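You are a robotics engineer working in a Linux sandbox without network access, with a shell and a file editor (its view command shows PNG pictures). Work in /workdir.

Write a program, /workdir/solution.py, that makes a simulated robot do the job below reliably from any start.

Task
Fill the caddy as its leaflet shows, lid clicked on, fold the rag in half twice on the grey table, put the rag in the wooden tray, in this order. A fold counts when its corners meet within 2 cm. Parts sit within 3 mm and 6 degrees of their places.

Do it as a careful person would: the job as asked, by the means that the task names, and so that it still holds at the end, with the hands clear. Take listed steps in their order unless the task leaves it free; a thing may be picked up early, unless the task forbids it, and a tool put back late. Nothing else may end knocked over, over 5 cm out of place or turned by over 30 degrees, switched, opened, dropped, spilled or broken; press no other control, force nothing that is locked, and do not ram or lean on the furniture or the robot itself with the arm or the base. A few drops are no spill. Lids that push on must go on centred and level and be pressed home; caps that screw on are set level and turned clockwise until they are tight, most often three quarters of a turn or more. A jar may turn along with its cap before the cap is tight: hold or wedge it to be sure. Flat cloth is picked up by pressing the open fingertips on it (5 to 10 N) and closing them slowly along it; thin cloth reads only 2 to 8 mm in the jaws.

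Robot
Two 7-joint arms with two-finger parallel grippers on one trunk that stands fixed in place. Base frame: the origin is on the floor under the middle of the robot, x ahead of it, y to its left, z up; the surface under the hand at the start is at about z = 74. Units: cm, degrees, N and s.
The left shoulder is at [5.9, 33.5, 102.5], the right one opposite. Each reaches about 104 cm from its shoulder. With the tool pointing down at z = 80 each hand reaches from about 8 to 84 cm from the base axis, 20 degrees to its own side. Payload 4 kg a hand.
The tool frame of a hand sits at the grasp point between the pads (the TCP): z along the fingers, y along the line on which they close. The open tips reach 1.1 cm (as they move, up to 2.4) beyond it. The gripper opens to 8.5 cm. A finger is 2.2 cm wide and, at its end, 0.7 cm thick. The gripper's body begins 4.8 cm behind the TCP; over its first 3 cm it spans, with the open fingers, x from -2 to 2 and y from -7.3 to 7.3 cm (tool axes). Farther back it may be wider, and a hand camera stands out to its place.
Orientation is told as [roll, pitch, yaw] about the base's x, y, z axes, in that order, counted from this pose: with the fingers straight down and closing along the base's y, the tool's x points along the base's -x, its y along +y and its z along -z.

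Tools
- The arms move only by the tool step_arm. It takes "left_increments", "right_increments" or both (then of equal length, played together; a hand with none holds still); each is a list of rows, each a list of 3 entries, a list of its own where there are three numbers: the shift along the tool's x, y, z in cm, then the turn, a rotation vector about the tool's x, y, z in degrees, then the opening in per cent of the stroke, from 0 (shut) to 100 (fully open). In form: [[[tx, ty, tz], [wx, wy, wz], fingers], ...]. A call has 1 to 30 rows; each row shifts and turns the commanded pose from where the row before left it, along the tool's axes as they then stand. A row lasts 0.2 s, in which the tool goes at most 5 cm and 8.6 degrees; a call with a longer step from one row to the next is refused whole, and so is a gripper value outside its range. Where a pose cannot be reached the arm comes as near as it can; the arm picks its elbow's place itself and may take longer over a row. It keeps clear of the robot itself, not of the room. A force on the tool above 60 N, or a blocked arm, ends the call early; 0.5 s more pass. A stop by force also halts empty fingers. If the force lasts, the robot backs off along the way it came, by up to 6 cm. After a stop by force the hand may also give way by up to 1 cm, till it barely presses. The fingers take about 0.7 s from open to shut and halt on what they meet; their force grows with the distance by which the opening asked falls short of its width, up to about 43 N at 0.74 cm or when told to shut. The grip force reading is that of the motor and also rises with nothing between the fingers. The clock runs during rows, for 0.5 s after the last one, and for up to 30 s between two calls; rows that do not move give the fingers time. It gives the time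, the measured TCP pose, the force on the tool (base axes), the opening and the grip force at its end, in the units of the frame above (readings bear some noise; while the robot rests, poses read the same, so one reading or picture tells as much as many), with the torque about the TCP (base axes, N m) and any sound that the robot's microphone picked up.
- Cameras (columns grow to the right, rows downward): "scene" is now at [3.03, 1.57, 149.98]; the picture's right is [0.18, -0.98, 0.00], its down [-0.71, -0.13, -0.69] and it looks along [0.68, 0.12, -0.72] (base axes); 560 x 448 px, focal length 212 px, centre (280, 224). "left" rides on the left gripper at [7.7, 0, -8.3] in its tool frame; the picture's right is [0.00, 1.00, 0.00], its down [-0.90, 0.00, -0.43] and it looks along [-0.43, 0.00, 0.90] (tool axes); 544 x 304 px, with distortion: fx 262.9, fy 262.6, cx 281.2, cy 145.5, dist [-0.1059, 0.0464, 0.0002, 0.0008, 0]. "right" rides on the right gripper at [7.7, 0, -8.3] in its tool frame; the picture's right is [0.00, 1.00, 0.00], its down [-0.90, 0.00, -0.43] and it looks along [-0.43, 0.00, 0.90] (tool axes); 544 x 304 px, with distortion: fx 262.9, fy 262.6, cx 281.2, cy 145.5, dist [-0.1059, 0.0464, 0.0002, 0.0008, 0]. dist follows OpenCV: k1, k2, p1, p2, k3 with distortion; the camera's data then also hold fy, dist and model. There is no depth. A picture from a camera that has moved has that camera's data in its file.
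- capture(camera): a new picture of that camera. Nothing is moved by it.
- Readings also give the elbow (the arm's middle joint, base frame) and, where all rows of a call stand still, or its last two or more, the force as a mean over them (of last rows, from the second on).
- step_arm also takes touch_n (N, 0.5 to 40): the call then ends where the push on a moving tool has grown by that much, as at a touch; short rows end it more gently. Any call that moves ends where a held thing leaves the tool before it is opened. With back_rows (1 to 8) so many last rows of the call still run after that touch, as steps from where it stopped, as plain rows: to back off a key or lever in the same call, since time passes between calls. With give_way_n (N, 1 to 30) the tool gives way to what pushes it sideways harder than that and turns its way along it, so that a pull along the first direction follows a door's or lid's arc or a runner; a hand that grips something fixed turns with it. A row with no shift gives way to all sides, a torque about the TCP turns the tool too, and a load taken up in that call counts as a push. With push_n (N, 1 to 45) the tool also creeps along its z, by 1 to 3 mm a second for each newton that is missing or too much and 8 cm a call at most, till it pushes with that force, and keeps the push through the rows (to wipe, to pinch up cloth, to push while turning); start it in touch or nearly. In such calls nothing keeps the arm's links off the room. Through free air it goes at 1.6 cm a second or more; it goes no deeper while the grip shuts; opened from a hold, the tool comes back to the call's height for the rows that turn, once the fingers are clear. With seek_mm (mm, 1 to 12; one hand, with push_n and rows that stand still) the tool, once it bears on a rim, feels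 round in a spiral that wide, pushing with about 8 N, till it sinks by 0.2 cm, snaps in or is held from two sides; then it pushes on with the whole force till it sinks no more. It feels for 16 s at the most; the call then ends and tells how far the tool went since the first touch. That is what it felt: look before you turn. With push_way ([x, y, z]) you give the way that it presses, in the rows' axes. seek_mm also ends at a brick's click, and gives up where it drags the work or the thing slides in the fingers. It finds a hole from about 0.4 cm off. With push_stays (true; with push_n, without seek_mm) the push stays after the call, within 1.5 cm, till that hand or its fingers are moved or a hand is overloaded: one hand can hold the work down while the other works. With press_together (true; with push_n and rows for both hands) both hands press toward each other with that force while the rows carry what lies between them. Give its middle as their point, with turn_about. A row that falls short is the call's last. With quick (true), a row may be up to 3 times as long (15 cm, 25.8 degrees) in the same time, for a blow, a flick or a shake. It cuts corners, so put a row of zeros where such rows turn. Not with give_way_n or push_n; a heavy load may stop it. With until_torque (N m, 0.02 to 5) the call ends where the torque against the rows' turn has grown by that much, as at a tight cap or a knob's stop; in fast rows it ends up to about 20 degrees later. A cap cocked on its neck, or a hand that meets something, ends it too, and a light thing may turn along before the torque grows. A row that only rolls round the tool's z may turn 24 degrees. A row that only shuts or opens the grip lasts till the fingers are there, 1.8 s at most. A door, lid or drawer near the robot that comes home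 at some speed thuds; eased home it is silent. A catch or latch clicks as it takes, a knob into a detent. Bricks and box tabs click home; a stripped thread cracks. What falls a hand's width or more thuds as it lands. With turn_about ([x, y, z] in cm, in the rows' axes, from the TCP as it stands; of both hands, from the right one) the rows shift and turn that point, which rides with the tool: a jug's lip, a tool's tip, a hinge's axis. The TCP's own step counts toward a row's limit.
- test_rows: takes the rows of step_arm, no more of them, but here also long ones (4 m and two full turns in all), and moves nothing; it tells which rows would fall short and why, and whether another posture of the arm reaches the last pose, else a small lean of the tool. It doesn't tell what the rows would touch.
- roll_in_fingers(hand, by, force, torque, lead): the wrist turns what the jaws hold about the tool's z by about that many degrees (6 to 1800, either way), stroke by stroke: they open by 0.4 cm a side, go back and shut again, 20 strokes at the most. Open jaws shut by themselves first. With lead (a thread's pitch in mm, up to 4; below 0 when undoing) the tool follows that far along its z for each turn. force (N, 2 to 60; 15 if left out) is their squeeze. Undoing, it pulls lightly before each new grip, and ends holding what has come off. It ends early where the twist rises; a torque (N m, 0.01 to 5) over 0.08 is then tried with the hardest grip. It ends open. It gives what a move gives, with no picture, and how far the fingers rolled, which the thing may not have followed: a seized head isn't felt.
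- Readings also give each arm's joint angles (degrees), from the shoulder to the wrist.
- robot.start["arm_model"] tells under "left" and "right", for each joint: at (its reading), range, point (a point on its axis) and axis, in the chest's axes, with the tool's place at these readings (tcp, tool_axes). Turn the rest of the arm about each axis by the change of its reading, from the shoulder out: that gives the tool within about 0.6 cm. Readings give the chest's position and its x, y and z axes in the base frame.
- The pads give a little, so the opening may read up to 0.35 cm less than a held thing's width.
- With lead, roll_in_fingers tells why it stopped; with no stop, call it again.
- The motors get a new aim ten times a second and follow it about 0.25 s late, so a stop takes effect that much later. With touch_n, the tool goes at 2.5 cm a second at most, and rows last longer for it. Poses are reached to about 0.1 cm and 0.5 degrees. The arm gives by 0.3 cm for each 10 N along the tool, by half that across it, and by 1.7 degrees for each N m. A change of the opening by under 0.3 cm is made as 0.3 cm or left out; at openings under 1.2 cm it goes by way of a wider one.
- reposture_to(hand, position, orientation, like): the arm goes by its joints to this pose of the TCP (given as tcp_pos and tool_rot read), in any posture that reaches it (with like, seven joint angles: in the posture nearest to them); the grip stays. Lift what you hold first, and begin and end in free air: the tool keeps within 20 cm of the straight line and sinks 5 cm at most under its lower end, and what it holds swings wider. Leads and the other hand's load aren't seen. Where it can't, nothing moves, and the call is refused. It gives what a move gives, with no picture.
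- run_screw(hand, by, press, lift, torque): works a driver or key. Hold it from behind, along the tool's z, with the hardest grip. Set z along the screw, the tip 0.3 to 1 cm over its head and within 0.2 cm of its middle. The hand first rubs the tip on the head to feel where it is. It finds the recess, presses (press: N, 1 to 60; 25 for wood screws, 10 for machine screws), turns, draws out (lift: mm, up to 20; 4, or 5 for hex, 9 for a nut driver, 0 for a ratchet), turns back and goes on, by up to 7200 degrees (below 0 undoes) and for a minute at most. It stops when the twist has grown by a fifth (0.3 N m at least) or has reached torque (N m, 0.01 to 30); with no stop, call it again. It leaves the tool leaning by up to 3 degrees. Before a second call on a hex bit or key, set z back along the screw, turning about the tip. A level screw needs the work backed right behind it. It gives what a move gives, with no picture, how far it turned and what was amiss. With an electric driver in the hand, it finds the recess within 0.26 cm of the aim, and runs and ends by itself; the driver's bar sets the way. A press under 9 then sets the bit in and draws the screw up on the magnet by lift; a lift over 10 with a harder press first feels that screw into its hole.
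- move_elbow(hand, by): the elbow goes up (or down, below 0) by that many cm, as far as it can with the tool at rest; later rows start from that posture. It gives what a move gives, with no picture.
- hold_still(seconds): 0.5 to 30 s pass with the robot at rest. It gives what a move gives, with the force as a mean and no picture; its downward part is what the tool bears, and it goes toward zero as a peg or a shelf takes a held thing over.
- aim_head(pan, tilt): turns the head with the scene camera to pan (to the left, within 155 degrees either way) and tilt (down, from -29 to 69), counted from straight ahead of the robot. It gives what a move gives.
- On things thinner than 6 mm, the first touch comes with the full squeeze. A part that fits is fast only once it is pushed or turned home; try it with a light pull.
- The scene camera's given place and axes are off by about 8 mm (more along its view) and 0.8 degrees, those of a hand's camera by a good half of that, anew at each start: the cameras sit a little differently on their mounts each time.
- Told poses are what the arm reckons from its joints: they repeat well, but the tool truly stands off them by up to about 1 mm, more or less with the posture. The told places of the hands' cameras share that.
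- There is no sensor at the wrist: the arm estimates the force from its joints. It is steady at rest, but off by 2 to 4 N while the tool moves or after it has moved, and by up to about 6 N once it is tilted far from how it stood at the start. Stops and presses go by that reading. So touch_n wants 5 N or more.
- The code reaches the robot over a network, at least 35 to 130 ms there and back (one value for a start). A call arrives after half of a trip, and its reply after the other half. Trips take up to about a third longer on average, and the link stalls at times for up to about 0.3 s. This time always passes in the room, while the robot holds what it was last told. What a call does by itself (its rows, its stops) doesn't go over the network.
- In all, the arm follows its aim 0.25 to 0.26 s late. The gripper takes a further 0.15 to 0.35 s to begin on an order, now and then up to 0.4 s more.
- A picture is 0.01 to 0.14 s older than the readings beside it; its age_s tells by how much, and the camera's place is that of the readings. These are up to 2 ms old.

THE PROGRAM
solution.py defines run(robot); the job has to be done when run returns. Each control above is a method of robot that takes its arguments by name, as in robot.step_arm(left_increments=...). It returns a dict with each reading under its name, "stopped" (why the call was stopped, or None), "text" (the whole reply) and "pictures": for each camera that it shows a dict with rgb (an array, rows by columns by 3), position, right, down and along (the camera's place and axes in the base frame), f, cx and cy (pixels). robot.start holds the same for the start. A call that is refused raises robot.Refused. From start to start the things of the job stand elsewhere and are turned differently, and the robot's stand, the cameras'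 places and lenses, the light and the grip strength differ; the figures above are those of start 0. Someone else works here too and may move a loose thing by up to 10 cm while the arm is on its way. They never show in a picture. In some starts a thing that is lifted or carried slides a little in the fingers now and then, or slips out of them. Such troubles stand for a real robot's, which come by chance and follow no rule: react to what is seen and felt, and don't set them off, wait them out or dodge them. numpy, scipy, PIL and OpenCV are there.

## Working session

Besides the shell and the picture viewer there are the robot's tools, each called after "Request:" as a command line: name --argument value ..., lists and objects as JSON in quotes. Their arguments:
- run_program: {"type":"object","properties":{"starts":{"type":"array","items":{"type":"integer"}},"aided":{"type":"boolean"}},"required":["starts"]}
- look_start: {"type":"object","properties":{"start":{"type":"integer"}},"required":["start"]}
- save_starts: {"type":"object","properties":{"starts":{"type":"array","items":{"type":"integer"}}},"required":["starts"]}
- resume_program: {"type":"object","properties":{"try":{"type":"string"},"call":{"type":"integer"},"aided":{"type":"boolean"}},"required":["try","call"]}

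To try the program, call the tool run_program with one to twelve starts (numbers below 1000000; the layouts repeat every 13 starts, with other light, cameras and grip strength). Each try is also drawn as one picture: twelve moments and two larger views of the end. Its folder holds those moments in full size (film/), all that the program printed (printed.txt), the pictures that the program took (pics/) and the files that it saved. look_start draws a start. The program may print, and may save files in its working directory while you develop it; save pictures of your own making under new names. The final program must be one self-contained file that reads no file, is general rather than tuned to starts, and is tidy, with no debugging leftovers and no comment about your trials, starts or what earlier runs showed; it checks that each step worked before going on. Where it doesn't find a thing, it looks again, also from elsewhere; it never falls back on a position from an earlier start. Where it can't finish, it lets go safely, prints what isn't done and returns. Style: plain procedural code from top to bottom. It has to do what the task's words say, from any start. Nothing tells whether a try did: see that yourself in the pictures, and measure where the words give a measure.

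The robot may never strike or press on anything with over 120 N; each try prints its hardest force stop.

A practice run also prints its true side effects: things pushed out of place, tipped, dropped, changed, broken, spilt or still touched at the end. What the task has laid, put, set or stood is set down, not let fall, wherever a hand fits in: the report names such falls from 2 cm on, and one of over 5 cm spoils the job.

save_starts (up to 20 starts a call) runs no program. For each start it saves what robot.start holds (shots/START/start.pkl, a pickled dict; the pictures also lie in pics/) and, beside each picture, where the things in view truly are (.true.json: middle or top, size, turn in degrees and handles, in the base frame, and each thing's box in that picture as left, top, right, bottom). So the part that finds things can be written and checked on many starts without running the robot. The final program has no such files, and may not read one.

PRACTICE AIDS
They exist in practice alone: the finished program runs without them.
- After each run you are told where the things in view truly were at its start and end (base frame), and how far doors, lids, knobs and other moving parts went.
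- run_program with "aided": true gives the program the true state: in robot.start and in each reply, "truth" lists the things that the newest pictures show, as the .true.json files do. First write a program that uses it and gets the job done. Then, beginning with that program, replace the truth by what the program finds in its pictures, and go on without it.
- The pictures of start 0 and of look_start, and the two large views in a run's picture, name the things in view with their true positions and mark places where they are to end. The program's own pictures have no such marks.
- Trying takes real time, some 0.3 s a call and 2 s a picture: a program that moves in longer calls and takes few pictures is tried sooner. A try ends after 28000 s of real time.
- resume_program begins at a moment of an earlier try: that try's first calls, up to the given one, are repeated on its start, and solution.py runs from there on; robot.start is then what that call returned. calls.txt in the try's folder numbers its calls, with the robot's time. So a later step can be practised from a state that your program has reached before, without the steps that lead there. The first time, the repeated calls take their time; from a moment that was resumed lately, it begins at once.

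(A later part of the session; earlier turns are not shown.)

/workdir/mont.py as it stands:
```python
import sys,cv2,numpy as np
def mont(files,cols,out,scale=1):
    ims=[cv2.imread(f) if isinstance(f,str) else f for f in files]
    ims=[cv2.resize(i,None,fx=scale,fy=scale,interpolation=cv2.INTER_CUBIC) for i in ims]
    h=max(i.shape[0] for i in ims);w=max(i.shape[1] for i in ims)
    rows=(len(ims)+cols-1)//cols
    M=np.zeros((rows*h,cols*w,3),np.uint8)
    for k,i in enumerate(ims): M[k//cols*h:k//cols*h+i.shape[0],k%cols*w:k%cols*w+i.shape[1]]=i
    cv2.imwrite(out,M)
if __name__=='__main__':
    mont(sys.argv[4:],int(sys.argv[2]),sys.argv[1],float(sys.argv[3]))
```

Request:
run_program --starts '[1]' --aided true

```text
start 1: the program ran to its end; ended at 82 s after 61 calls; force stops 0; side effects: none; picture: runs/003_start1/film.png
truly, at the start (base frame, cm): paste caddy middle [46.6, -33.9, 75.4], turned 108.0 degrees; paste jar middle [66.6, -29.0, 77.0], turned 3.0 degrees; sponge damper middle [69.1, -39.9, 75.7], turned -18.0 degrees; round brush middle [59.5, -38.5, 75.9], turned -86.0 degrees; jar lid middle [70.6, -48.4, 74.7], turned 173.0 degrees; rag middle [56.9, -2.7, 74.1], its own corners [[40.3, 15.1, 74.1], [42.6, -21.0, 74.1], [72.6, -19.9, 74.1], [70.3, 16.2, 74.3]], 100% lying open; grey table top [65.3, -4.0, 74.0], turned -90.0 degrees; wooden tray top [54.3, 31.5, 74.5], turned -90.0 degrees; brush rest middle [59.2, -37.1, 74.9], turned -86.0 degrees; wooden tray middle [54.3, 31.5, 75.5], turned -90.0 degrees; leaflet middle [83.3, -3.4, 87.3], turned -89.0 degrees
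truly, at the end (base frame, cm): paste caddy middle [46.6, -33.9, 75.4], turned 108.0 degrees; paste jar middle [66.6, -29.0, 77.0], turned 3.0 degrees; sponge damper middle [69.1, -39.9, 75.7], turned -18.0 degrees; round brush middle [59.5, -38.5, 75.9], turned -86.0 degrees; jar lid middle [70.6, -48.4, 74.7], turned 173.0 degrees; rag middle [67.4, -0.6, 74.4], its own corners [[67.1, 17.5, 74.3], [68.1, -15.9, 74.6], [69.9, -18.8, 74.1], [69.0, 16.9, 74.1]], 45% lying open; grey table top [65.3, -4.0, 74.0], turned -90.0 degrees; wooden tray top [54.3, 31.5, 74.5], turned -90.0 degrees; leaflet middle [83.3, -3.4, 87.3], turned -89.0 degrees; wooden tray middle [54.3, 31.5, 75.5], turned -90.0 degrees; brush rest middle [59.2, -37.1, 74.9], turned -86.0 degrees
truly, parts that move: light switch rocker turns from -7 (shut) to 7 (open) degrees: 7 at the start, 7 to 7 on the way, 7 at the end
old t 52.4 ('r', [52.07, -47.98, 76.39], [0.0, 0.0, -0.3], 'F', [-1.4, 0.3, 1.3], 'w', 0.0, 19.0) None ['stops so far: 1']
above t 56.3 ('l', [41.94, 12.12, 77.04], [0.0, 0.2, 2.0], 'F', [0.4, 0.0, -0.7], 'w', 4.24, 0.1) ('r', [43.99, -17.96, 77.17], [-0.1, 0.1, 2.2], 'F', [-1.1, 1.3, 0.4], 'w', 4.24, 0.1) None ['stops so far: 1']
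push t 58.1 ('l', [41.96, 12.1, 76.33], [-0.1, -0.1, 1.9], 'F', [-1.1, 0.5, 8.1], 'w', 4.28, 1.1) None ['stops so far: 1']
shut t 63.6 ('l', [42.02, 12.0, 76.55], [-0.2, -0.4, 2.2], 'F', [0.6, -0.3, 6.7], 'w', 0.24, 24.4) None ['stops so far: 1']
push t 65.4 ('r', [44.03, -17.93, 76.34], [0.3, 0.0, 2.2], 'F', [-2.4, -0.9, 5.9], 'w', 4.28, 0.8) None ['stops so far: 1']
shut t 69.4 ('r', [44.05, -17.37, 76.51], [0.9, -0.2, 2.3], 'F', [-1.1, 9.0, 8.1], 'w', 0.24, 24.6) None ['stops so far: 1']
lift t 71.0 ('l', [41.75, 11.61, 80.76], [-0.8, -0.1, 1.8], 'F', [0.5, -13.3, -1.0], 'w', 0.24, 24.4) ('r', [43.88, -17.77, 80.7], [0.0, 0.2, 2.5], 'F', [-1.8, 14.1, -1.9], 'w', 0.24, 24.9) None ['stops so far: 1']
{'name': 'rag', 'centre': [55.0, -2.7, 75.4], 'corners': [[69.7, -20.4, 74.1], [68.6, 15.8, 74.3], [40.1, 12.0, 76.9], [41.7, -18.9, 78.6]], 'top_z': 79.8, 'own_corners': [[40.1, 12.0, 76.9], [41.7, -18.9, 78.6], [69.7, -20.4, 74.1], [68.6, 15.8, 74.3]], 'lies_open': 0.95}
over t 76.3 ('l', [68.61, 13.06, 76.76], [-0.1, 0.3, 2.0], 'F', [-0.1, -15.3, 3.1], 'w', 0.24, 24.9) ('r', [70.89, -16.48, 76.84], [0.6, -0.1, 2.3], 'F', [-1.4, 16.3, -0.4], 'w', 0.24, 24.7) None ['stops so far: 1']
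{'name': 'rag', 'centre': [67.3, -2.1, 74.4], 'corners': [[73.8, -18.7, 75.3], [72.3, 15.9, 74.9], [59.6, 14.8, 74.7], [61.0, -20.6, 74.4]], 'top_z': 75.9, 'own_corners': [[66.7, 14.3, 74.3], [68.7, -17.6, 74.6], [69.8, -20.4, 74.1], [68.7, 15.7, 74.1]], 'lies_open': 0.46}
open t 79.2 ('l', [68.92, 14.57, 76.67], [1.0, 0.1, 3.0], 'F', [0.0, 0.3, 3.3], 'w', 3.44, 0.0) ('r', [70.99, -18.04, 76.73], [-0.6, 0.0, 1.3], 'F', [0.0, -0.6, 0.8], 'w', 3.4, 0.1) None ['stops so far: 1']
up t 82.0 ('l', [61.91, 12.79, 95.89], [0.2, 0.2, 1.9], 'F', [-0.2, -0.6, -1.6], 'w', 8.47, 0.1) ('r', [63.91, -17.18, 96.11], [-0.1, -0.3, 2.2], 'F', [-2.5, 1.9, -1.4], 'w', 8.52, 0.1) None ['stops so far: 1']
{'name': 'rag', 'centre': [67.4, -0.6, 74.4], 'corners': [[74.1, -16.9, 75.2], [72.7, 17.4, 75.5], [59.9, 15.9, 74.3], [61.3, -19.1, 74.6]], 'top_z': 75.9, 'own_corners': [[67.1, 17.5, 74.3], [68.1, -15.9, 74.6], [69.9, -18.8, 74.1], [69.0, 16.9, 74.1]], 'lies_open': 0.45}
```

```bash
cd /workdir; head -27 runs/003_start1/printed.txt | sed "s/'//g" | cut -c1-220; ls runs/003_start1/pics/*.png | tr '\n' ' ' | sed 's#runs/003_start1/pics/##g'; python3 mont.py v/a.png 3 1 $(ls runs/003_start1/pics/*.png | tail -11)
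```

```text
left [55 45 95] -> [54.01, 38.45, 95.55] [0.5, -0.3, -0.4] F [1.7, 1.7, -1.2] w 8.52 0.0 J [-23.3, 30.5, -26.8, 86.3, 15.0, 66.3, 174.1] t 3.4 stopped in row 10 (left hand): the arm was blocked (upper arm on something ou
hold t 4.9 (l, [54.01, 38.45, 95.55], [0.4, -0.3, -0.4], F, [1.5, 1.4, -1.7], w, 8.52, 0.1) None [stops so far: 1]
hold t 6.5 (l, [54.01, 38.45, 95.55], [0.4, -0.3, -0.4], F, [1.2, 1.4, -1.6], w, 8.52, 0.0) None [stops so far: 1]
zero t 7.4 (l, [54.01, 38.45, 95.55], [0.4, -0.3, -0.4], F, [1.3, 1.5, -1.6], w, 8.52, 0.1) None [stops so far: 1]
zero t 8.4 (l, [54.01, 38.45, 95.55], [0.4, -0.3, -0.4], F, [1.4, 1.3, -1.5], w, 8.52, 0.0) None [stops so far: 1]
zero t 9.3 (l, [54.01, 38.45, 95.55], [0.4, -0.3, -0.4], F, [1.4, 1.3, -1.6], w, 8.52, 0.1) None [stops so far: 1]
left [55 35 85] -> [55.04, 35.08, 85.03] [0.0, 0.2, 30.2] F [-0.7, -0.9, -0.3] w 8.52 0.0 J [-13.5, 38.2, -17.3, 92.9, 13.6, 51.1, 140.9] t 10.7 None []
zero t 11.7 (l, [55.02, 35.03, 85.02], [-0.1, 0.1, 30.0], F, [-0.5, -1.2, 0.0], w, 8.52, 0.1) None [stops so far: 1]
zero t 12.6 (l, [55.02, 35.04, 85.02], [-0.1, 0.1, 30.0], F, [-0.4, -1.5, -0.1], w, 8.52, 0.0) None [stops so far: 1]
zero t 13.6 (l, [55.02, 35.03, 85.02], [-0.1, 0.1, 30.0], F, [-0.6, -1.3, -0.1], w, 8.52, 0.1) None [stops so far: 1]
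left [ 45  30 100] -> [44.95, 29.93, 99.93] [0.0, 0.0, 0.0] F [0.0, -1.0, -1.3] w 8.52 0.0 J [-20.0, 16.8, -31.6, 98.5, 9.5, 67.4, 165.8] t 15.3 None []
above t 17.4 (r, [52.0, -47.9, 77.16], [0.1, 0.0, 0.2], F, [-2.4, -0.3, 0.5], w, 8.52, 0.1) None [stops so far: 1]
touch t 21.8 (r, [52.01, -47.94, 75.09], [0.0, 0.0, 0.1], F, [-1.8, 0.9, 1.7], w, 8.52, 0.2) stopped in row 19 (right hand): the force on the tool changed by as much as was asked; the commanded pose now lies on the rows 
hold t 22.8 (r, [52.01, -47.95, 75.1], [0.0, 0.0, 0.1], F, [-2.1, 0.8, 1.5], w, 8.52, 0.2) None [stops so far: 1]
above t 25.0 (r, [52.07, -48.02, 77.16], [0.1, 0.4, -0.2], F, [-1.4, 0.9, -0.4], w, 6.84, 0.0) None [stops so far: 1]
touch t 28.3 (r, [52.07, -48.04, 75.68], [0.0, -0.1, -0.2], F, [-1.3, -0.2, 2.7], w, 6.84, 0.8) stopped in row 14 (right hand): the force on the tool changed by as much as was asked; the commanded pose now lies on the ro
hold t 29.4 (r, [52.08, -48.02, 75.69], [0.0, -0.1, -0.2], F, [-1.5, -0.3, 2.5], w, 6.84, 0.6) None [stops so far: 1]
above t 31.5 (r, [52.02, -48.01, 77.16], [0.1, 0.3, -0.2], F, [-2.2, 0.7, 0.6], w, 5.12, 0.1) None [stops so far: 1]
touch t 34.3 (r, [52.03, -48.0, 76.08], [0.1, 0.2, -0.2], F, [-1.6, 3.4, 0.3], w, 5.12, 0.1) stopped in row 11 (right hand): the force on the tool changed by as much as was asked; the commanded pose now lies on the rows 
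hold t 35.4 (r, [52.05, -48.01, 76.08], [0.1, 0.2, -0.3], F, [-1.5, 3.4, 0.0], w, 5.12, 0.0) None [stops so far: 1]
above t 37.5 (r, [52.02, -48.02, 77.2], [0.0, 0.3, -0.2], F, [-0.6, 0.7, -0.2], w, 3.44, 0.0) None [stops so far: 1]
touch t 40.0 (r, [52.14, -48.0, 76.33], [0.0, 0.0, 0.1], F, [0.1, 0.1, 0.7], w, 3.44, 0.0) stopped in row 10 (right hand): the force on the tool changed by as much as was asked; the commanded pose now lies on the rows li
hold t 41.0 (r, [52.13, -48.02, 76.33], [0.0, 0.0, 0.1], F, [0.1, -0.2, 0.6], w, 3.4, 0.2) None [stops so far: 1]
above t 43.3 (r, [52.01, -48.04, 77.12], [0.0, 0.1, 0.1], F, [-0.6, 1.4, 0.3], w, 1.73, 0.2) None [stops so far: 1]
touch t 45.4 (r, [52.05, -47.95, 76.44], [0.0, 0.0, 0.1], F, [-1.9, 0.4, 2.0], w, 1.73, 0.0) stopped in row 7 (right hand): the force on the tool changed by as much as was asked; the commanded pose now lies on the rows l
hold t 46.4 (r, [52.05, -47.96, 76.44], [0.0, 0.0, 0.1], F, [-1.8, 0.3, 1.3], w, 1.73, 0.0) None [stops so far: 1]
above t 49.1 (r, [52.0, -48.02, 77.22], [0.0, 0.0, -0.3], F, [-1.3, 1.3, -0.4], w, 0.0, 19.1) None [stops so far: 1]
000_left.png 000_right.png 000_scene.png 020_right.png 026_right.png 032_right.png 038_right.png 044_right.png 050_right.png 056_left.png 060_right.png 062_scene.png 063_left.png 064_right.png 067_scene.png 068_left.png 069_right.png 073_scene.png 074_left.png 075_right.png 
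```

View /workdir/v/a.png

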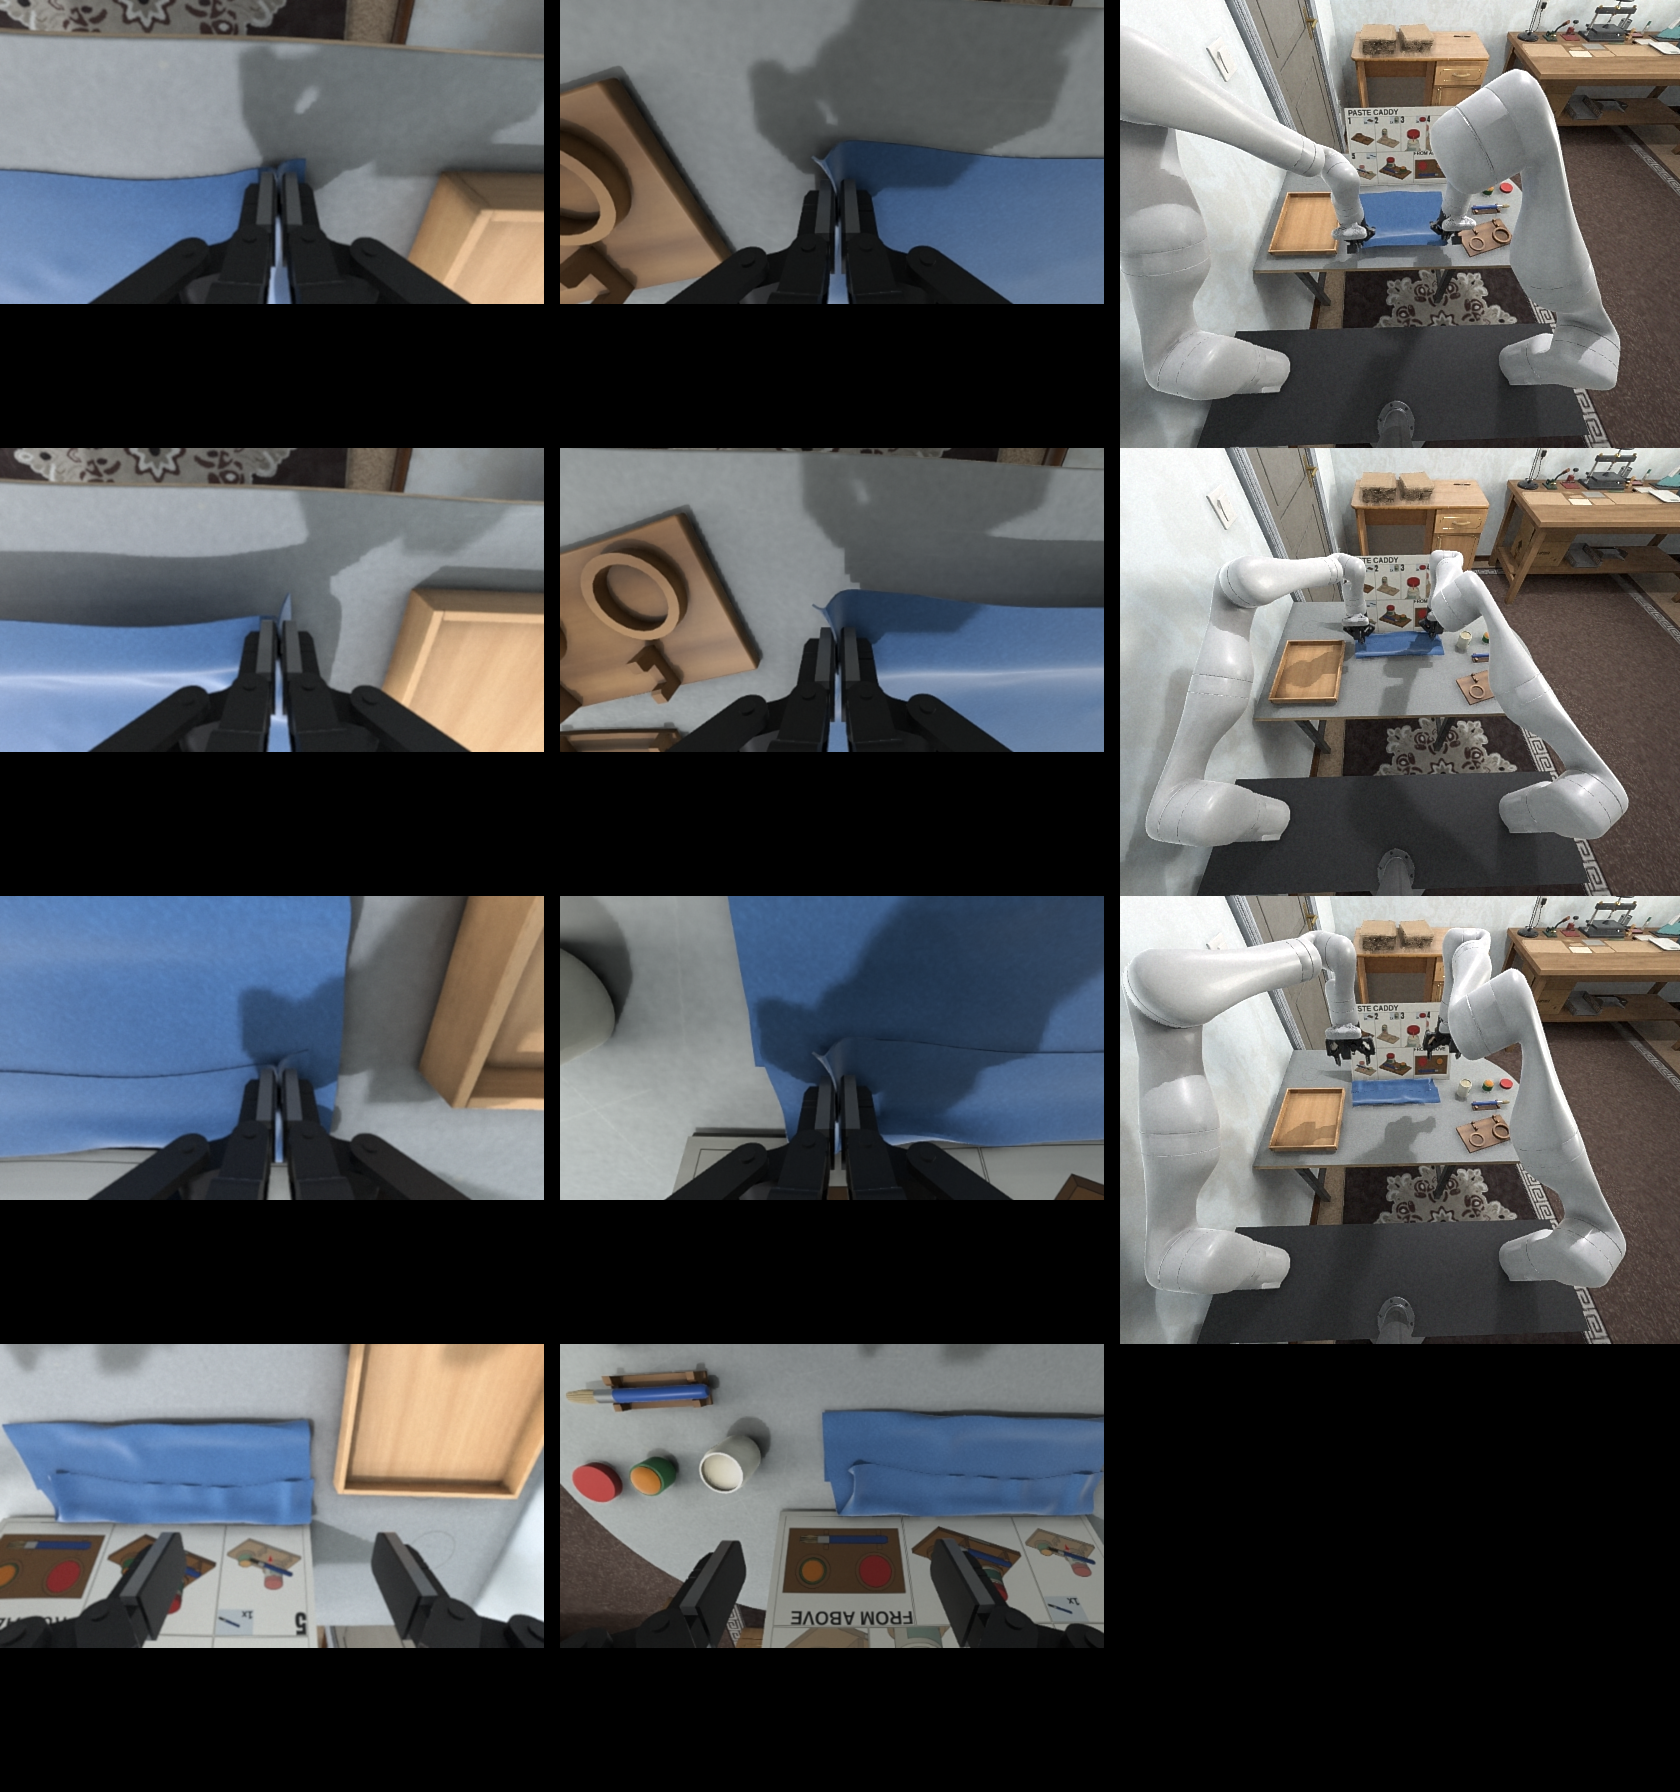

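```bash
cd /workdir; head -1 runs/003_start1/printed.txt; sed -n 13p runs/003_start1/printed.txt; sed -n 28p runs/003_start1/printed.txt; ls -l --time-style=full-iso runs/003_start1/solution.py runs/003_start1/film.png solution.py; cat > kin.py <<'E'
import numpy as np,pickle
from scipy.spatial.transform import Rotation as Rot
M=pickle.load(open('/workdir/shots/0/start.pkl','rb'))['arm_model']
def fk(h,q):
    m=M[h];R=np.eye(3);t=np.zeros(3);pts=[]
    for i in range(7):
        p=np.array(m['point'][i]);pts.append(R@p+t)
        Ri=Rot.from_rotvec(np.array(m['axis'][i])*np.radians(q[i]-m['at'][i])).as_matrix()
        t=t+R@(p-Ri@p);R=R@Ri
    o=np.array([0,0,102.5])
    return R@np.array(m['tcp'])+t+o,R@np.array(m['tool_axes']).T,np.array(pts)+o
if __name__=='__main__':
    np.set_printoptions(precision=1,suppress=True)
    print(fk('left',[-23.3, 30.5, -26.8, 86.3, 15.0, 66.3, 174.1]))
    print(fk('left',[0]*7));print(fk('right',[0]*7))
E
python3 kin.py
```

```text
left [55 45 95] -> [54.01, 38.45, 95.55] [0.5, -0.3, -0.4] F [1.7, 1.7, -1.2] w 8.52 0.0 J [-23.3, 30.5, -26.8, 86.3, 15.0, 66.3, 174.1] t 3.4 stopped in row 10 (left hand): the arm was blocked (upper arm on something outside); the commanded pose is now the measured one []
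touch t 21.8 ('r', [52.01, -47.94, 75.09], [0.0, 0.0, 0.1], 'F', [-1.8, 0.9, 1.7], 'w', 8.52, 0.2) stopped in row 19 (right hand): the force on the tool changed by as much as was asked; the commanded pose now lies on the row's line, as far along as the tool got ['stops so far: 1', "stopped in row 19 (right hand): the force on the tool changed by as much as was asked; the commanded pose now lies on the row's line, as far along as the tool got"]
touch t 51.4 ('r', [52.08, -47.98, 76.39], [0.0, 0.0, -0.3], 'F', [-1.3, 0.4, 1.8], 'w', 0.0, 18.7) stopped in row 8 (right hand): the force on the tool changed by as much as was asked; the commanded pose now lies on the row's line, as far along as the tool got ['stops so far: 1', "stopped in row 8 (right hand): the force on the tool changed by as much as was asked; the commanded pose now lies on the row's line, as far along as the tool got"]
-rw-r--r-- 1 agent agent 1414334 1970-01-01 00:00:00.000000000 +0000 runs/003_start1/film.png
-rw-r--r-- 1 agent agent    4745 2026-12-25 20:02:21.824313978 +0000 runs/003_start1/solution.py
-rw-r--r-- 1 agent agent    4745 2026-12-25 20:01:52.559081092 +0000 solution.py
(array([54.1, 38.5, 95.6]), array([[-1.,  0.,  0.],
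       [ 0.,  1.,  0.],
       [-0.,  0., -1.]]), array([[  6. ,  33. ,  89.7],
       [  5.8,  33.5, 102.5],
       [ 15.3,  38.3, 120.6],
       [ 25.2,  41.9, 138.9],
       [ 44.2,  39.3, 130.8],
       [ 53.8,  38.2, 126.6],
       [ 54. ,  38.3, 109.8]]))
(array([  6. ,  32.9, 207. ]), array([[-1., -0., -0.],
       [ 0., -1.,  0.],
       [-0.,  0.,  1.]]), array([[  6. ,  33. ,  89.7],
       [  6. ,  33.5, 102.5],
       [  6. ,  34.2, 123.5],
       [  6. ,  33.5, 144.6],
       [  6. ,  32.9, 165.4],
       [  6. ,  32.9, 176. ],
       [  6. ,  32.9, 192.7]]))
(array([  6. , -32.9, 207. ]), array([[-1., -0.,  0.],
       [ 0., -1., -0.],
       [ 0., -0.,  1.]]), array([[  6. , -33. ,  89.7],
       [  6. , -33.5, 102.5],
       [  6. , -34.2, 123.5],
       [  6. , -33.5, 144.6],
       [  6. , -32.9, 165.4],
       [  6. , -32.9, 176. ],
       [  6. , -32.9, 192.8]]))
```

View /workdir/runs/003_start1/film.png

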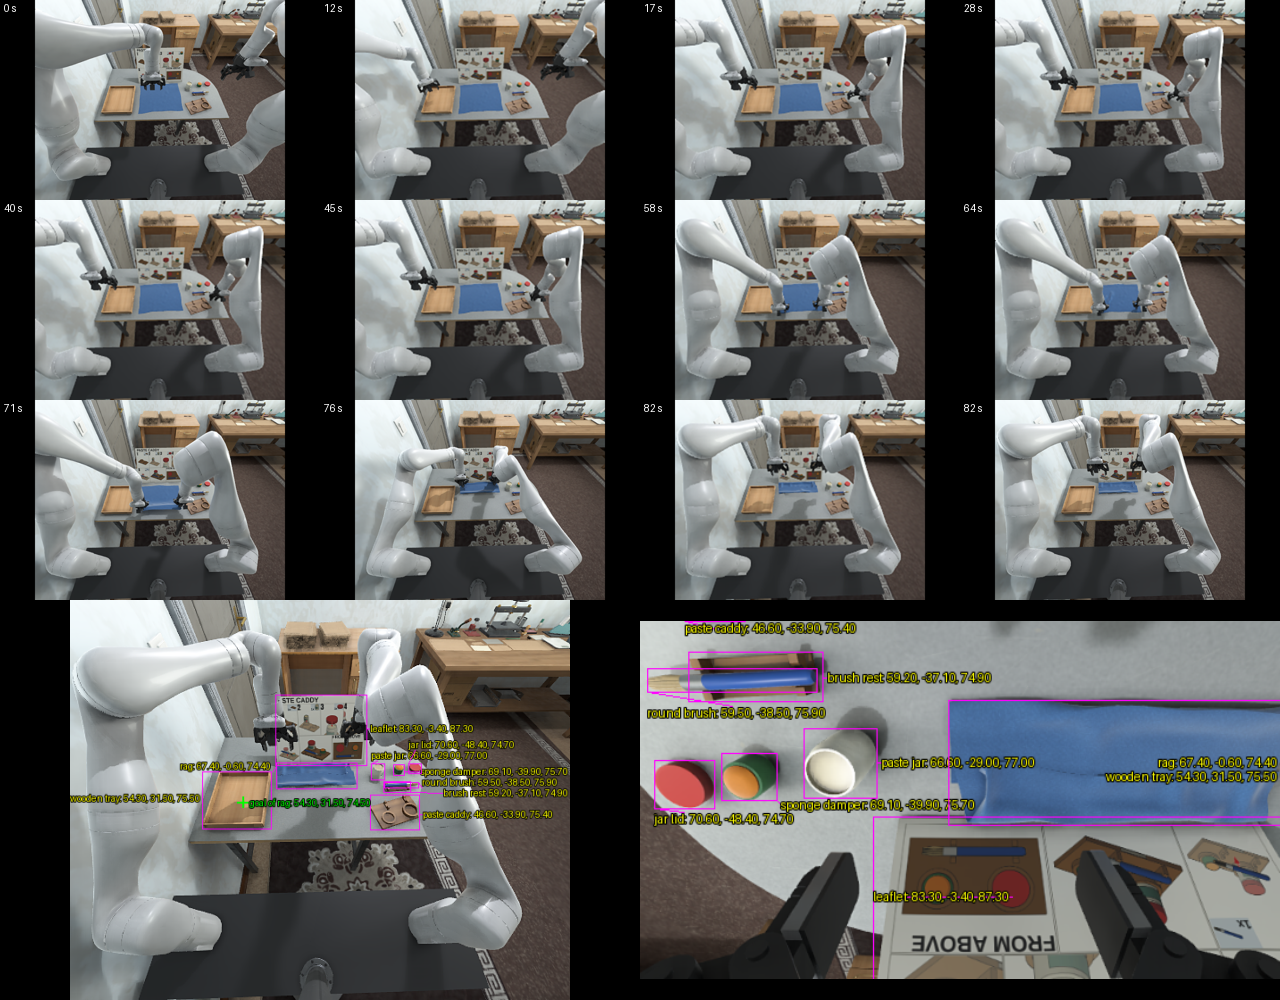

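```bash
cd /workdir; cat > lib1.py <<'E'
import numpy as np, cv2, pickle, time
from scipy.spatial.transform import Rotation as Rot
np.set_printoptions(precision=2,suppress=True,linewidth=200)
R0=np.diag([-1.,1,-1]); UP=np.array([0,0,1.])
S={}; CMD={}
def rot(r=0,p=0,y=0): return Rot.from_euler('xyz',[r,p,y],degrees=True).as_matrix()@R0
def down(y): return rot(0,0,y)
def about(ax,deg): return Rot.from_rotvec(np.array(ax)*np.radians(deg)).as_matrix()
def pose(h): return np.array(S['r'][h+'_tcp_pos']),rot(*S['r'][h+'_tool_rot'])
def sync(h): CMD[h]=pose(h)
def begin(robot):
    S['r']=robot.start; S['robot']=robot
    for h in ('left','right'): sync(h)
def show(tag,hs=('left','right'),J=False):
    r=S['r']
    extra=[l[:110] for l in r['text'].split('\n') if not l.startswith(('clock','left_','right_','chest','head pan','left joints','right joints','stops so'))]
    s=f"{tag} t={r['clock']}"
    for h in hs:
        s+=f" | {h[0]} {r[h+'_tcp_pos']} {r[h+'_tool_rot']} F{r[h+'_wrist_force']} w{r[h+'_width']} {r[h+'_finger_force']}"
        if J: s+=f" J{np.round(r[h+'_joint angles']).astype(int).tolist()} e{np.round(r[h+'_elbow']).astype(int).tolist()}"
    print(s.replace(', ',' '),extra or '')
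def path(P,step=4.5,turn=8,**kw):
    robot=S['robot']
    cur={h:CMD[h] for h in P}; rows={h:[] for h in P}
    for k in range(len(next(iter(P.values())))):
        n=1
        for h in P:
            n=max(n,int(np.ceil(np.linalg.norm(np.array(P[h][k][0])-cur[h][0])/step)),int(np.ceil(np.degrees(Rot.from_matrix(cur[h][1].T@P[h][k][1]).magnitude())/turn)))
        for h in P:
            p1,Rb,g=P[h][k];p1=np.array(p1,float);p0,R=cur[h]
            rv=Rot.from_matrix(R.T@Rb).as_rotvec()
            for i in range(n):
                rows[h].append([(R.T@(p1-p0)/n).tolist(),np.degrees(rv/n).tolist(),float(g)])
                R=R@Rot.from_rotvec(rv/n).as_matrix()
            cur[h]=(p1,Rb)
    n=len(next(iter(rows.values())))
    for i in range(0,n,30):
        S['r']=robot.step_arm(**{h+'_increments':rows[h][i:i+30] for h in P},**kw)
        if S['r']['stopped']: break
    for h in P:
        CMD[h]=cur[h]
        if S['r']['stopped'] or 'push_n' in kw or np.linalg.norm(pose(h)[0]-cur[h][0])>.35: sync(h)
    return S['r']
def still(G,**kw):
    S['r']=S['robot'].step_arm(**{h+'_increments':[[[0,0,0],[0,0,0],float(g)] for g in G[h]] for h in G},**kw)
    if 'push_n' in kw or S['r']['stopped']:
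        for h in G:
            p,R=pose(h); CMD[h]=(p-UP*0.03*max(0,S['r'][h+'_wrist_force'][2]),CMD[h][1])
    return S['r']
def home(h,p,yaw):
    s=1 if h=='left' else -1
    q1=-s*np.degrees(np.arctan2(p[1]-33*s,p[0]-6))
    q7=s*((180-yaw+180)%360-180)-q1
    S['r']=S['robot'].reposture_to(hand=h,position=list(map(float,p)),orientation=[0,0,float((yaw+180)%360-180)],like=[q1,15,0,100,0,65,q7])
    CMD[h]=(np.array(p,float),down(yaw))
N=[0]
def snap(c,name=None):
    r=S['robot'].capture(camera=c)
    p=r['pictures'][c]; N[0]+=1
    S['T']={t['name']:t for t in r.get('truth',[])}
    if name: pickle.dump((p,{k:v for k,v in r.items() if k!='pictures'}),open(f'snap_{name}.pkl','wb'))
    return p
def rag(c='left'):
    snap(c)
    t=S['T'].get('rag')
    if t is None: snap('scene'); t=S['T']['rag']
    print('   rag',t['own_corners'],'top',t['top_z'],t['lies_open'])
    return np.array(t['own_corners'])
def ext(w): return float(np.interp(w,[0,1.73,3.44,5.12,6.84,8.52],[2.42,2.44,2.33,2.08,1.68,1.09]))
def pct(w): return float(np.clip(w/8.52*100,0,100))
E
cat lib1.py > solution.py; cat >> solution.py <<'E'
def run(robot):
    t0=time.time()
    begin(robot)
    T={t['name']:t for t in robot.start['truth']}
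    c=np.array(T['rag']['own_corners'])  # near-left, near-right, far-right, far-left
    w,ins={403:(3,1.0),409:(4,2.7),397:(2,.4)}[int(round(c[0,0]*10))]
    print('variant',w,ins)
    ex=(c[3]-c[0]);ex[2]=0;ex/=np.linalg.norm(ex);ey=np.array([-ex[1],ex[0],0])
    a=np.degrees(np.arctan2(ex[1],ex[0]))
    R={'left':down(a-90),'right':down(a+90)}
    c[:,2]=74
    G={'left':c[0]+ins*ex-2.2*ey,'right':c[1]+ins*ex+2.2*ey}
    home('left',[40,22,100],a-90);home('right',[40,-25,100],a+90);show('home',J=True)
    g=pct(w)
    path({h:[(G[h]+16*UP,R[h],g),(G[h]+3*UP,R[h],g)] for h in G});show('above',J=True)
    snap('right')
    for h in G:
        still({h:[g]*4},push_n=7);show('push',[h])
        still({h:list(np.linspace(g,0,10))+[0]},push_n=7);show('shut',[h])
    snap('right')
    path({h:[(G[h]+15*UP+3*ex,R[h],0)] for h in G},step=2);show('lift')
    c=rag('right');snap('left')
    E={'left':c[3]-2.2*ey,'right':c[2]+2.2*ey}
    back=w/2+ins-.5
    for h in E: E[h]=E[h]-back*ex;E[h][2]=74+3.2
    Rt={h:about(ey,20)@R[h] for h in G}
    L=(E['left']-G['left'])@ex
    path({h:[(E[h]-ex*L*.5+UP*11.5,R[h],0),(E[h]-ex*4+UP*6,Rt[h],0)] for h in G},step=2);show('mid',J=True)
    c=rag('right')
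    path({h:[(E[h]+.8*ex,Rt[h],0)] for h in G},step=1.5);show('over',J=True)
    c=rag('right');snap('left')
    still({h:np.linspace(0,40,5) for h in G});show('open')
    snap('right')
    path({h:[(E[h]+2*ex+UP*4,Rt[h],40),(E[h]-ex*7+UP*15,R[h],100)] for h in G},step=2);show('up')
    c=rag('right');snap('left')
    print('gaps',c[0]-c[3],c[1]-c[2],time.time()-t0)
E
```

```text
(no output)
```

Request:
run_program --starts '[1,3,9]' --aided true

```text
start 1: the program ran to its end; ended at 43 s after 22 calls; force stops 0; side effects: none; picture: runs/004_start1/film.png
truly, at the start (base frame, cm): paste caddy middle [46.6, -33.9, 75.4], turned 108.0 degrees; paste jar middle [66.6, -29.0, 77.0], turned 3.0 degrees; sponge damper middle [69.1, -39.9, 75.7], turned -18.0 degrees; round brush middle [59.5, -38.5, 75.9], turned -86.0 degrees; jar lid middle [70.6, -48.4, 74.7], turned 173.0 degrees; rag middle [56.9, -2.7, 74.1], its own corners [[40.3, 15.1, 74.1], [42.6, -21.0, 74.1], [72.6, -19.9, 74.1], [70.3, 16.2, 74.3]], 100% lying open; grey table top [65.3, -4.0, 74.0], turned -90.0 degrees; wooden tray top [54.3, 31.5, 74.5], turned -90.0 degrees; brush rest middle [59.2, -37.1, 74.9], turned -86.0 degrees; wooden tray middle [54.3, 31.5, 75.5], turned -90.0 degrees; leaflet middle [83.3, -3.4, 87.3], turned -89.0 degrees
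truly, at the end (base frame, cm): paste caddy middle [46.6, -33.9, 75.4], turned 108.0 degrees; paste jar middle [66.6, -29.0, 77.0], turned 3.0 degrees; sponge damper middle [69.1, -39.9, 75.7], turned -18.0 degrees; round brush middle [59.5, -38.5, 75.9], turned -86.0 degrees; rag middle [59.7, -6.9, 74.4], its own corners [[39.8, 1.3, 74.1], [64.6, -24.1, 74.5], [74.3, -21.3, 74.1], [66.3, 14.0, 74.3]], 75% lying open; grey table top [65.3, -4.0, 74.0], turned -90.0 degrees; wooden tray top [54.3, 31.5, 74.5], turned -90.0 degrees; brush rest middle [59.2, -37.1, 74.9], turned -86.0 degrees; leaflet middle [83.3, -3.4, 87.3], turned -89.0 degrees; wooden tray middle [54.3, 31.5, 75.5], turned -90.0 degrees
6 10 -2 105 1 66 -110] e[13 32 144] | r [39.99 -25.05 99.99] [0.0 0.0 92.0] F[0.5 0.4 0.2] w8.52 0.0 J[13 9 0 106 0 65 -101] e[12 -32 144] 
above t=18.6 | l [41.38 12.87 76.99] [-0.1 0.1 -88.1] F[0.3 0.1 -1.0] w2.95 0.1 J[27 38 -4 114 5 28 -126] e[29 22 136] | r [43.57 -18.73 77.04] [0.3 0.1 92.0] F[-1.2 0.1 1.5] w3.0 0.1 J[19 38 -2 114 2 28 -110] e[30 -25 136] 
push t=20.0 | l [41.55 12.9 76.42] [0.6 0.0 -87.9] F[-0.1 0.7 7.4] w3.04 0.8 
shut t=28.5 | l [41.48 12.81 76.56] [0.4 -0.3 -87.9] F[-0.5 -0.6 7.5] w0.16 0.1 
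push t=29.9 | r [43.66 -18.71 76.46] [-0.1 0.1 91.9] F[-2.7 -0.7 5.4] w3.04 0.2 
shut t=33.3 | r [43.73 -18.67 76.58] [-0.4 -0.3 92.1] F[0.3 3.4 6.3] w0.2 15.7 
lift t=34.3 | l [42.28 13.03 80.3] [0.0 -0.1 -87.9] F[0.3 -0.8 -2.2] w0.0 20.9 | r [44.48 -18.71 80.36] [0.0 -0.2 92.0] F[-1.3 1.9 -1.9] w0.2 15.4 ['stopped in row 3 (left hand): the held thing left the tool; the commanded pose is now the measured one']
   rag [[39.9, 14.0, 74.1], [44.5, -20.6, 77.8], [70.6, -21.7, 74.1], [69.6, 14.5, 74.3]] top 78.3 0.99
mid t=37.9 | l [63.73 12.1 83.25] [-19.8 -0.1 -88.0] F[0.1 -0.9 2.1] w0.0 20.5 J[16 72 -4 24 -3 102 -110] e[45 22 116] | r [64.57 -19.77 83.16] [19.8 0.1 92.0] F[-0.9 -1.3 0.9] w0.2 14.5 J[11 69 0 30 -3 100 -99] e[45 -26 117] 
   rag [[39.2, 2.1, 74.1], [63.7, -21.7, 80.9], [74.3, -21.3, 74.1], [66.3, 14.0, 74.3]] top 81.3 0.76
over t=39.4 | l [65.72 12.18 80.54] [-19.8 -0.1 -88.0] F[0.9 -1.5 0.6] w0.0 19.8 J[16 83 -3 3 -4 112 -110] e[46 22 108] | r [66.91 -19.66 80.11] [20.0 0.0 92.0] F[-2.1 1.9 0.0] w0.2 15.5 J[11 80 0 12 -3 108 -99] e[47 -26 110] ['left hand out of reach, approached as far as the arm can: row 3 (row 3: joint 4 at its end (1 is at the should']
   rag [[39.8, 1.3, 74.1], [66.1, -21.6, 77.8], [74.3, -21.3, 74.1], [66.3, 14.0, 74.3]] top 78.2 0.74
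open t=42.2 | l [65.72 12.17 80.55] [-19.8 -0.1 -88.0] F[0.9 -1.4 0.7] w3.4 0.0 | r [66.93 -19.65 80.16] [20.0 0.0 92.0] F[-0.6 1.6 -0.5] w3.4 0.1 
up t=43.1 | l [65.72 12.17 80.55] [-19.8 -0.1 -88.0] F[1.0 -1.5 0.4] w3.4 0.1 | r [67.34 -19.66 80.3] [19.9 0.0 92.0] F[-0.8 3.2 0.1] w3.4 0.1 ['left hand out of reach, approached as far as the arm can: row 1 (row 1: joint 4 at its end (1 is at the should', 'right hand out of reach, approached as far as the arm can: row 1 (row 1: joint 4 at its end (1 is at the shoul']
   rag [[39.8, 1.3, 74.1], [64.6, -24.1, 74.5], [74.3, -21.3, 74.1], [66.3, 14.0, 74.3]] top 77.1 0.75
gaps [-26.5 -12.7  -0.2] [-9.7 -2.8  0.4] 72.57276749610901

start 3: the program ran to its end; ended at 56 s after 22 calls; force stops 0; side effects: none; picture: runs/004_start3/film.png
truly, at the start (base frame, cm): paste caddy middle [45.9, -30.1, 75.4], turned -63.0 degrees; paste jar middle [67.7, -31.6, 77.0], turned 69.0 degrees; sponge damper middle [80.6, -36.9, 75.7], turned -163.0 degrees; round brush middle [60.0, -30.7, 75.9], turned -80.0 degrees; jar lid middle [69.1, -44.3, 74.7], turned 120.0 degrees; rag middle [56.0, 3.4, 74.1], its own corners [[40.9, 22.5, 74.1], [40.2, -13.7, 74.1], [70.2, -15.1, 74.1], [70.9, 21.1, 74.3]], 100% lying open; grey table top [65.3, 1.0, 74.0], turned -90.0 degrees; wooden tray top [54.3, 36.5, 74.5], turned -90.0 degrees; brush rest middle [59.6, -29.3, 74.9], turned -80.0 degrees; wooden tray middle [54.3, 36.5, 75.5], turned -90.0 degrees; leaflet middle [83.9, 7.4, 87.3], turned -91.0 degrees
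truly, at the end (base frame, cm): paste caddy middle [45.9, -30.1, 75.4], turned -63.0 degrees; paste jar middle [67.7, -31.6, 77.0], turned 69.0 degrees; sponge damper middle [80.6, -36.9, 75.7], turned -163.0 degrees; round brush middle [60.0, -30.7, 75.9], turned -80.0 degrees; jar lid middle [69.1, -44.3, 74.7], turned 120.0 degrees; rag middle [58.0, 3.1, 74.3], its own corners [[58.7, 21.0, 74.7], [58.9, -14.4, 74.6], [64.8, -15.0, 74.1], [65.9, 20.7, 74.3]], 51% lying open; grey table top [65.3, 1.0, 74.0], turned -90.0 degrees; wooden tray top [54.3, 36.5, 74.5], turned -90.0 degrees; wooden tray middle [54.3, 36.5, 75.5], turned -90.0 degrees; brush rest middle [59.6, -29.3, 74.9], turned -80.0 degrees; leaflet middle [83.9, 7.4, 87.3], turned -91.0 degrees
variant 4 2.7
home t=16.0 | l [40.01 21.94 99.98] [-0.1 0.0 -92.9] F[-0.6 0.3 -1.0] w8.52 0.1 J[16 10 -1 105 0 66 -105] e[13 32 144] | r [40.0 -25.02 100.03] [-0.2 0.2 87.1] F[1.5 1.1 0.4] w8.52 0.1 J[14 8 0 106 0 65 -106] e[12 -32 144] 
above t=18.0 | l [43.45 20.18 76.93] [0.1 0.0 -92.9] F[1.0 0.5 -1.2] w4.0 0.0 J[17 37 -2 116 3 27 -109] e[30 26 136] | r [43.0 -11.52 77.03] [0.1 -0.1 87.3] F[0.6 -0.6 0.9] w4.0 0.0 J[28 40 -3 110 4 31 -126] e[30 -21 135] 
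push t=19.4 | l [43.51 20.19 76.37] [0.2 0.0 -92.9] F[-0.5 0.7 9.1] w4.04 0.8 
shut t=29.3 | l [43.68 20.14 76.54] [0.1 0.1 -92.5] F[0.0 -0.7 7.3] w0.23 35.7 
push t=30.7 | r [43.02 -11.62 76.42] [-0.1 -0.2 87.3] F[-0.9 -1.0 5.8] w4.0 0.4 
shut t=40.0 | r [43.1 -11.59 76.57] [-0.4 -0.1 87.3] F[0.1 1.5 7.4] w0.29 8.7 
lift t=42.1 | l [46.32 20.05 88.91] [-0.2 0.2 -92.5] F[0.0 0.5 -0.7] w0.23 35.5 | r [45.85 -11.86 88.95] [0.0 -0.1 87.3] F[1.1 1.2 -0.6] w0.29 8.3 
   rag [[45.6, 22.3, 85.2], [45.1, -13.7, 85.1], [64.4, -15.0, 74.1], [65.1, 21.3, 74.3]] top 87.8 0.71
mid t=44.2 | l [56.58 19.5 83.09] [-19.8 -0.1 -92.5] F[-0.1 1.1 0.9] w0.23 36.0 J[12 55 -3 61 -2 83 -100] e[40 27 126] | r [56.19 -12.48 83.11] [19.7 0.1 87.5] F[0.8 0.3 0.2] w0.29 8.7 J[16 57 -5 58 -3 84 -111] e[40 -24 125] 
   rag [[54.6, 21.8, 80.0], [54.0, -14.2, 79.8], [64.5, -15.0, 74.1], [64.8, 21.2, 74.3]] top 82.1 0.52
over t=46.0 | l [61.39 19.29 77.05] [-19.8 -0.1 -92.5] F[-0.7 -0.1 1.8] w0.23 36.1 J[11 67 -2 47 -2 85 -99] e[44 26 119] | r [60.94 -12.73 77.07] [20.2 0.1 87.5] F[0.9 2.7 0.1] w0.29 8.5 J[16 69 -4 42 -3 88 -109] e[44 -23 118] 
   rag [[59.3, 21.6, 74.2], [58.4, -14.4, 74.5], [64.4, -15.0, 74.1], [65.4, 20.7, 74.3]] top 76.1 0.51
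open t=53.2 | l [61.37 19.28 77.1] [-19.8 -0.1 -92.5] F[-0.8 0.8 1.8] w3.35 0.0 | r [60.92 -12.73 77.11] [20.1 0.1 87.5] F[1.0 2.2 0.8] w3.45 0.0 
up t=56.2 | l [53.5 19.67 92.04] [-0.1 0.1 -92.6] F[0.0 0.4 -0.7] w8.52 0.0 | r [53.11 -12.4 92.0] [0.0 -0.1 87.2] F[0.2 0.1 -0.1] w8.52 0.0 
   rag [[58.7, 21.0, 74.7], [58.9, -14.4, 74.6], [64.8, -15.0, 74.1], [65.9, 20.7, 74.3]] top 76.9 0.51
gaps [-7.2  0.3  0.4] [-5.9  0.6  0.5] 96.72873091697693

start 9: the program ran to its end; ended at 53 s after 22 calls; force stops 0; side effects: none; picture: runs/004_start9/film.png
truly, at the start (base frame, cm): paste caddy middle [47.0, -28.0, 75.4], turned -72.0 degrees; paste jar middle [75.1, -22.7, 77.0], turned -108.0 degrees; sponge damper middle [66.7, -17.1, 75.7], turned -170.0 degrees; round brush middle [63.6, -31.2, 75.9], turned -125.0 degrees; jar lid middle [80.5, -33.9, 74.7], turned -42.0 degrees; rag middle [55.8, 8.2, 74.1], its own corners [[39.7, 26.5, 74.1], [40.9, -9.7, 74.1], [71.0, -9.5, 74.1], [69.8, 26.6, 74.3]], 100% lying open; grey table top [65.3, 6.0, 74.0], turned -90.0 degrees; wooden tray top [54.3, 41.5, 74.5], turned -90.0 degrees; leaflet middle [84.2, 18.6, 87.3], turned -87.0 degrees; brush rest middle [64.3, -29.9, 74.9], turned -125.0 degrees; wooden tray middle [54.3, 41.5, 75.5], turned -90.0 degrees
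truly, at the end (base frame, cm): paste caddy middle [47.0, -28.0, 75.4], turned -72.0 degrees; paste jar middle [75.1, -22.7, 77.0], turned -108.0 degrees; sponge damper middle [66.7, -17.1, 75.7], turned -170.0 degrees; round brush middle [63.6, -31.2, 75.9], turned -125.0 degrees; rag middle [55.4, 8.2, 74.1], its own corners [[39.3, 26.4, 74.1], [40.9, -9.5, 74.1], [70.4, -9.6, 74.1], [69.4, 26.6, 74.3]], 100% lying open; grey table top [65.3, 6.0, 74.0], turned -90.0 degrees; wooden tray top [54.3, 41.5, 74.5], turned -90.0 degrees; leaflet middle [84.2, 18.6, 87.3], turned -87.0 degrees; wooden tray middle [54.3, 41.5, 75.5], turned -90.0 degrees; brush rest middle [64.3, -29.9, 74.9], turned -125.0 degrees
52 0.0 J[15 10 -3 104 0 66 -108] e[13 32 144] | r [40.0 -24.99 100.0] [0.1 -0.2 90.4] F[-1.1 0.5 0.3] w8.52 0.0 J[10 9 -3 106 0 65 -103] e[12 -32 144] 
above t=28.7 | l [40.04 24.32 77.0] [0.0 0.0 -89.9] F[-0.6 0.0 0.3] w2.0 0.1 J[13 34 -2 124 3 21 -107] e[29 28 137] | r [41.31 -7.46 76.95] [0.0 0.0 90.2] F[-1.1 0.5 0.5] w2.04 0.0 J[33 40 -4 108 5 32 -130] e[29 -19 135] 
push t=30.2 | l [40.13 24.3 76.53] [0.3 0.0 -89.9] F[-1.5 0.6 6.1] w2.0 0.0 
shut t=33.8 | l [40.15 24.26 76.54] [0.1 -0.1 -89.7] F[-1.9 -1.8 9.1] w0.0 15.2 
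push t=35.1 | r [41.37 -7.47 76.48] [-0.4 -0.1 90.1] F[-2.0 -0.5 7.1] w2.04 0.1 
shut t=42.7 | r [41.41 -7.46 76.51] [-0.1 -0.1 90.1] F[-1.3 0.7 6.5] w0.16 0.1 
lift t=43.8 | l [41.06 24.34 80.34] [-0.1 0.0 -89.6] F[-0.2 -0.6 0.3] w0.0 14.6 | r [42.2 -7.53 80.39] [0.0 -0.1 90.1] F[-2.3 0.8 -0.5] w0.0 17.9 ['stopped in row 3 (left hand): the held thing left the tool; the commanded pose is now the measured one']
   rag [[39.3, 26.4, 74.1], [40.9, -9.5, 74.1], [70.4, -9.6, 74.1], [69.4, 26.6, 74.3]] top 74.3 1.0
mid t=47.8 | l [64.52 24.33 83.21] [-19.9 -0.2 -89.9] F[-1.4 0.1 -0.1] w0.0 16.1 J[7 67 0 35 -3 98 -97] e[45 29 119] | r [64.51 -7.4 83.77] [17.7 -0.2 90.3] F[-2.1 -0.5 0.7] w0.0 18.2 J[20 78 -4 8 -3 110 -112] e[45 -19 111] ['right hand out of reach, approached as far as the arm can: row 14 (row 14: the arm is stretched; short by 1.2 ']
   rag [[39.3, 26.4, 74.1], [40.9, -9.5, 74.1], [70.4, -9.6, 74.1], [69.4, 26.6, 74.3]] top 74.3 1.0
over t=48.7 | l [65.34 24.33 82.23] [-19.9 -0.2 -89.9] F[-0.4 -0.1 1.1] w0.0 15.6 J[7 70 0 31 -3 99 -97] e[45 29 117] | r [64.65 -7.4 83.56] [17.8 -0.1 90.3] F[-2.7 -1.0 0.9] w0.0 17.9 J[20 81 -4 2 -3 113 -112] e[45 -19 109] ['right hand out of reach, approached as far as the arm can: row 1 (row 1: joint 4 at its end (1 is at the shoul']
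   rag [[39.3, 26.4, 74.1], [40.9, -9.5, 74.1], [70.4, -9.6, 74.1], [69.4, 26.6, 74.3]] top 74.3 1.0
open t=51.6 | l [65.33 24.33 82.25] [-19.9 -0.2 -89.9] F[-0.6 0.0 1.2] w3.4 0.1 | r [64.62 -7.38 83.58] [17.8 -0.1 90.3] F[-2.7 -0.7 1.6] w3.4 0.1 
up t=52.5 | l [66.58 24.43 81.95] [-19.9 -0.2 -89.9] F[-0.9 -1.5 2.0] w3.4 0.0 | r [64.6 -7.4 83.45] [17.8 -0.1 90.3] F[-2.7 -0.7 1.4] w3.4 0.1 ['right hand out of reach, approached as far as the arm can: row 1 (row 1: joint 4 at its end (1 is at the shoul']
   rag [[39.3, 26.4, 74.1], [40.9, -9.5, 74.1], [70.4, -9.6, 74.1], [69.4, 26.6, 74.3]] top 74.3 1.0
gaps [-30.1  -0.2  -0.2] [-29.5   0.1   0. ] 60.271958112716675
```

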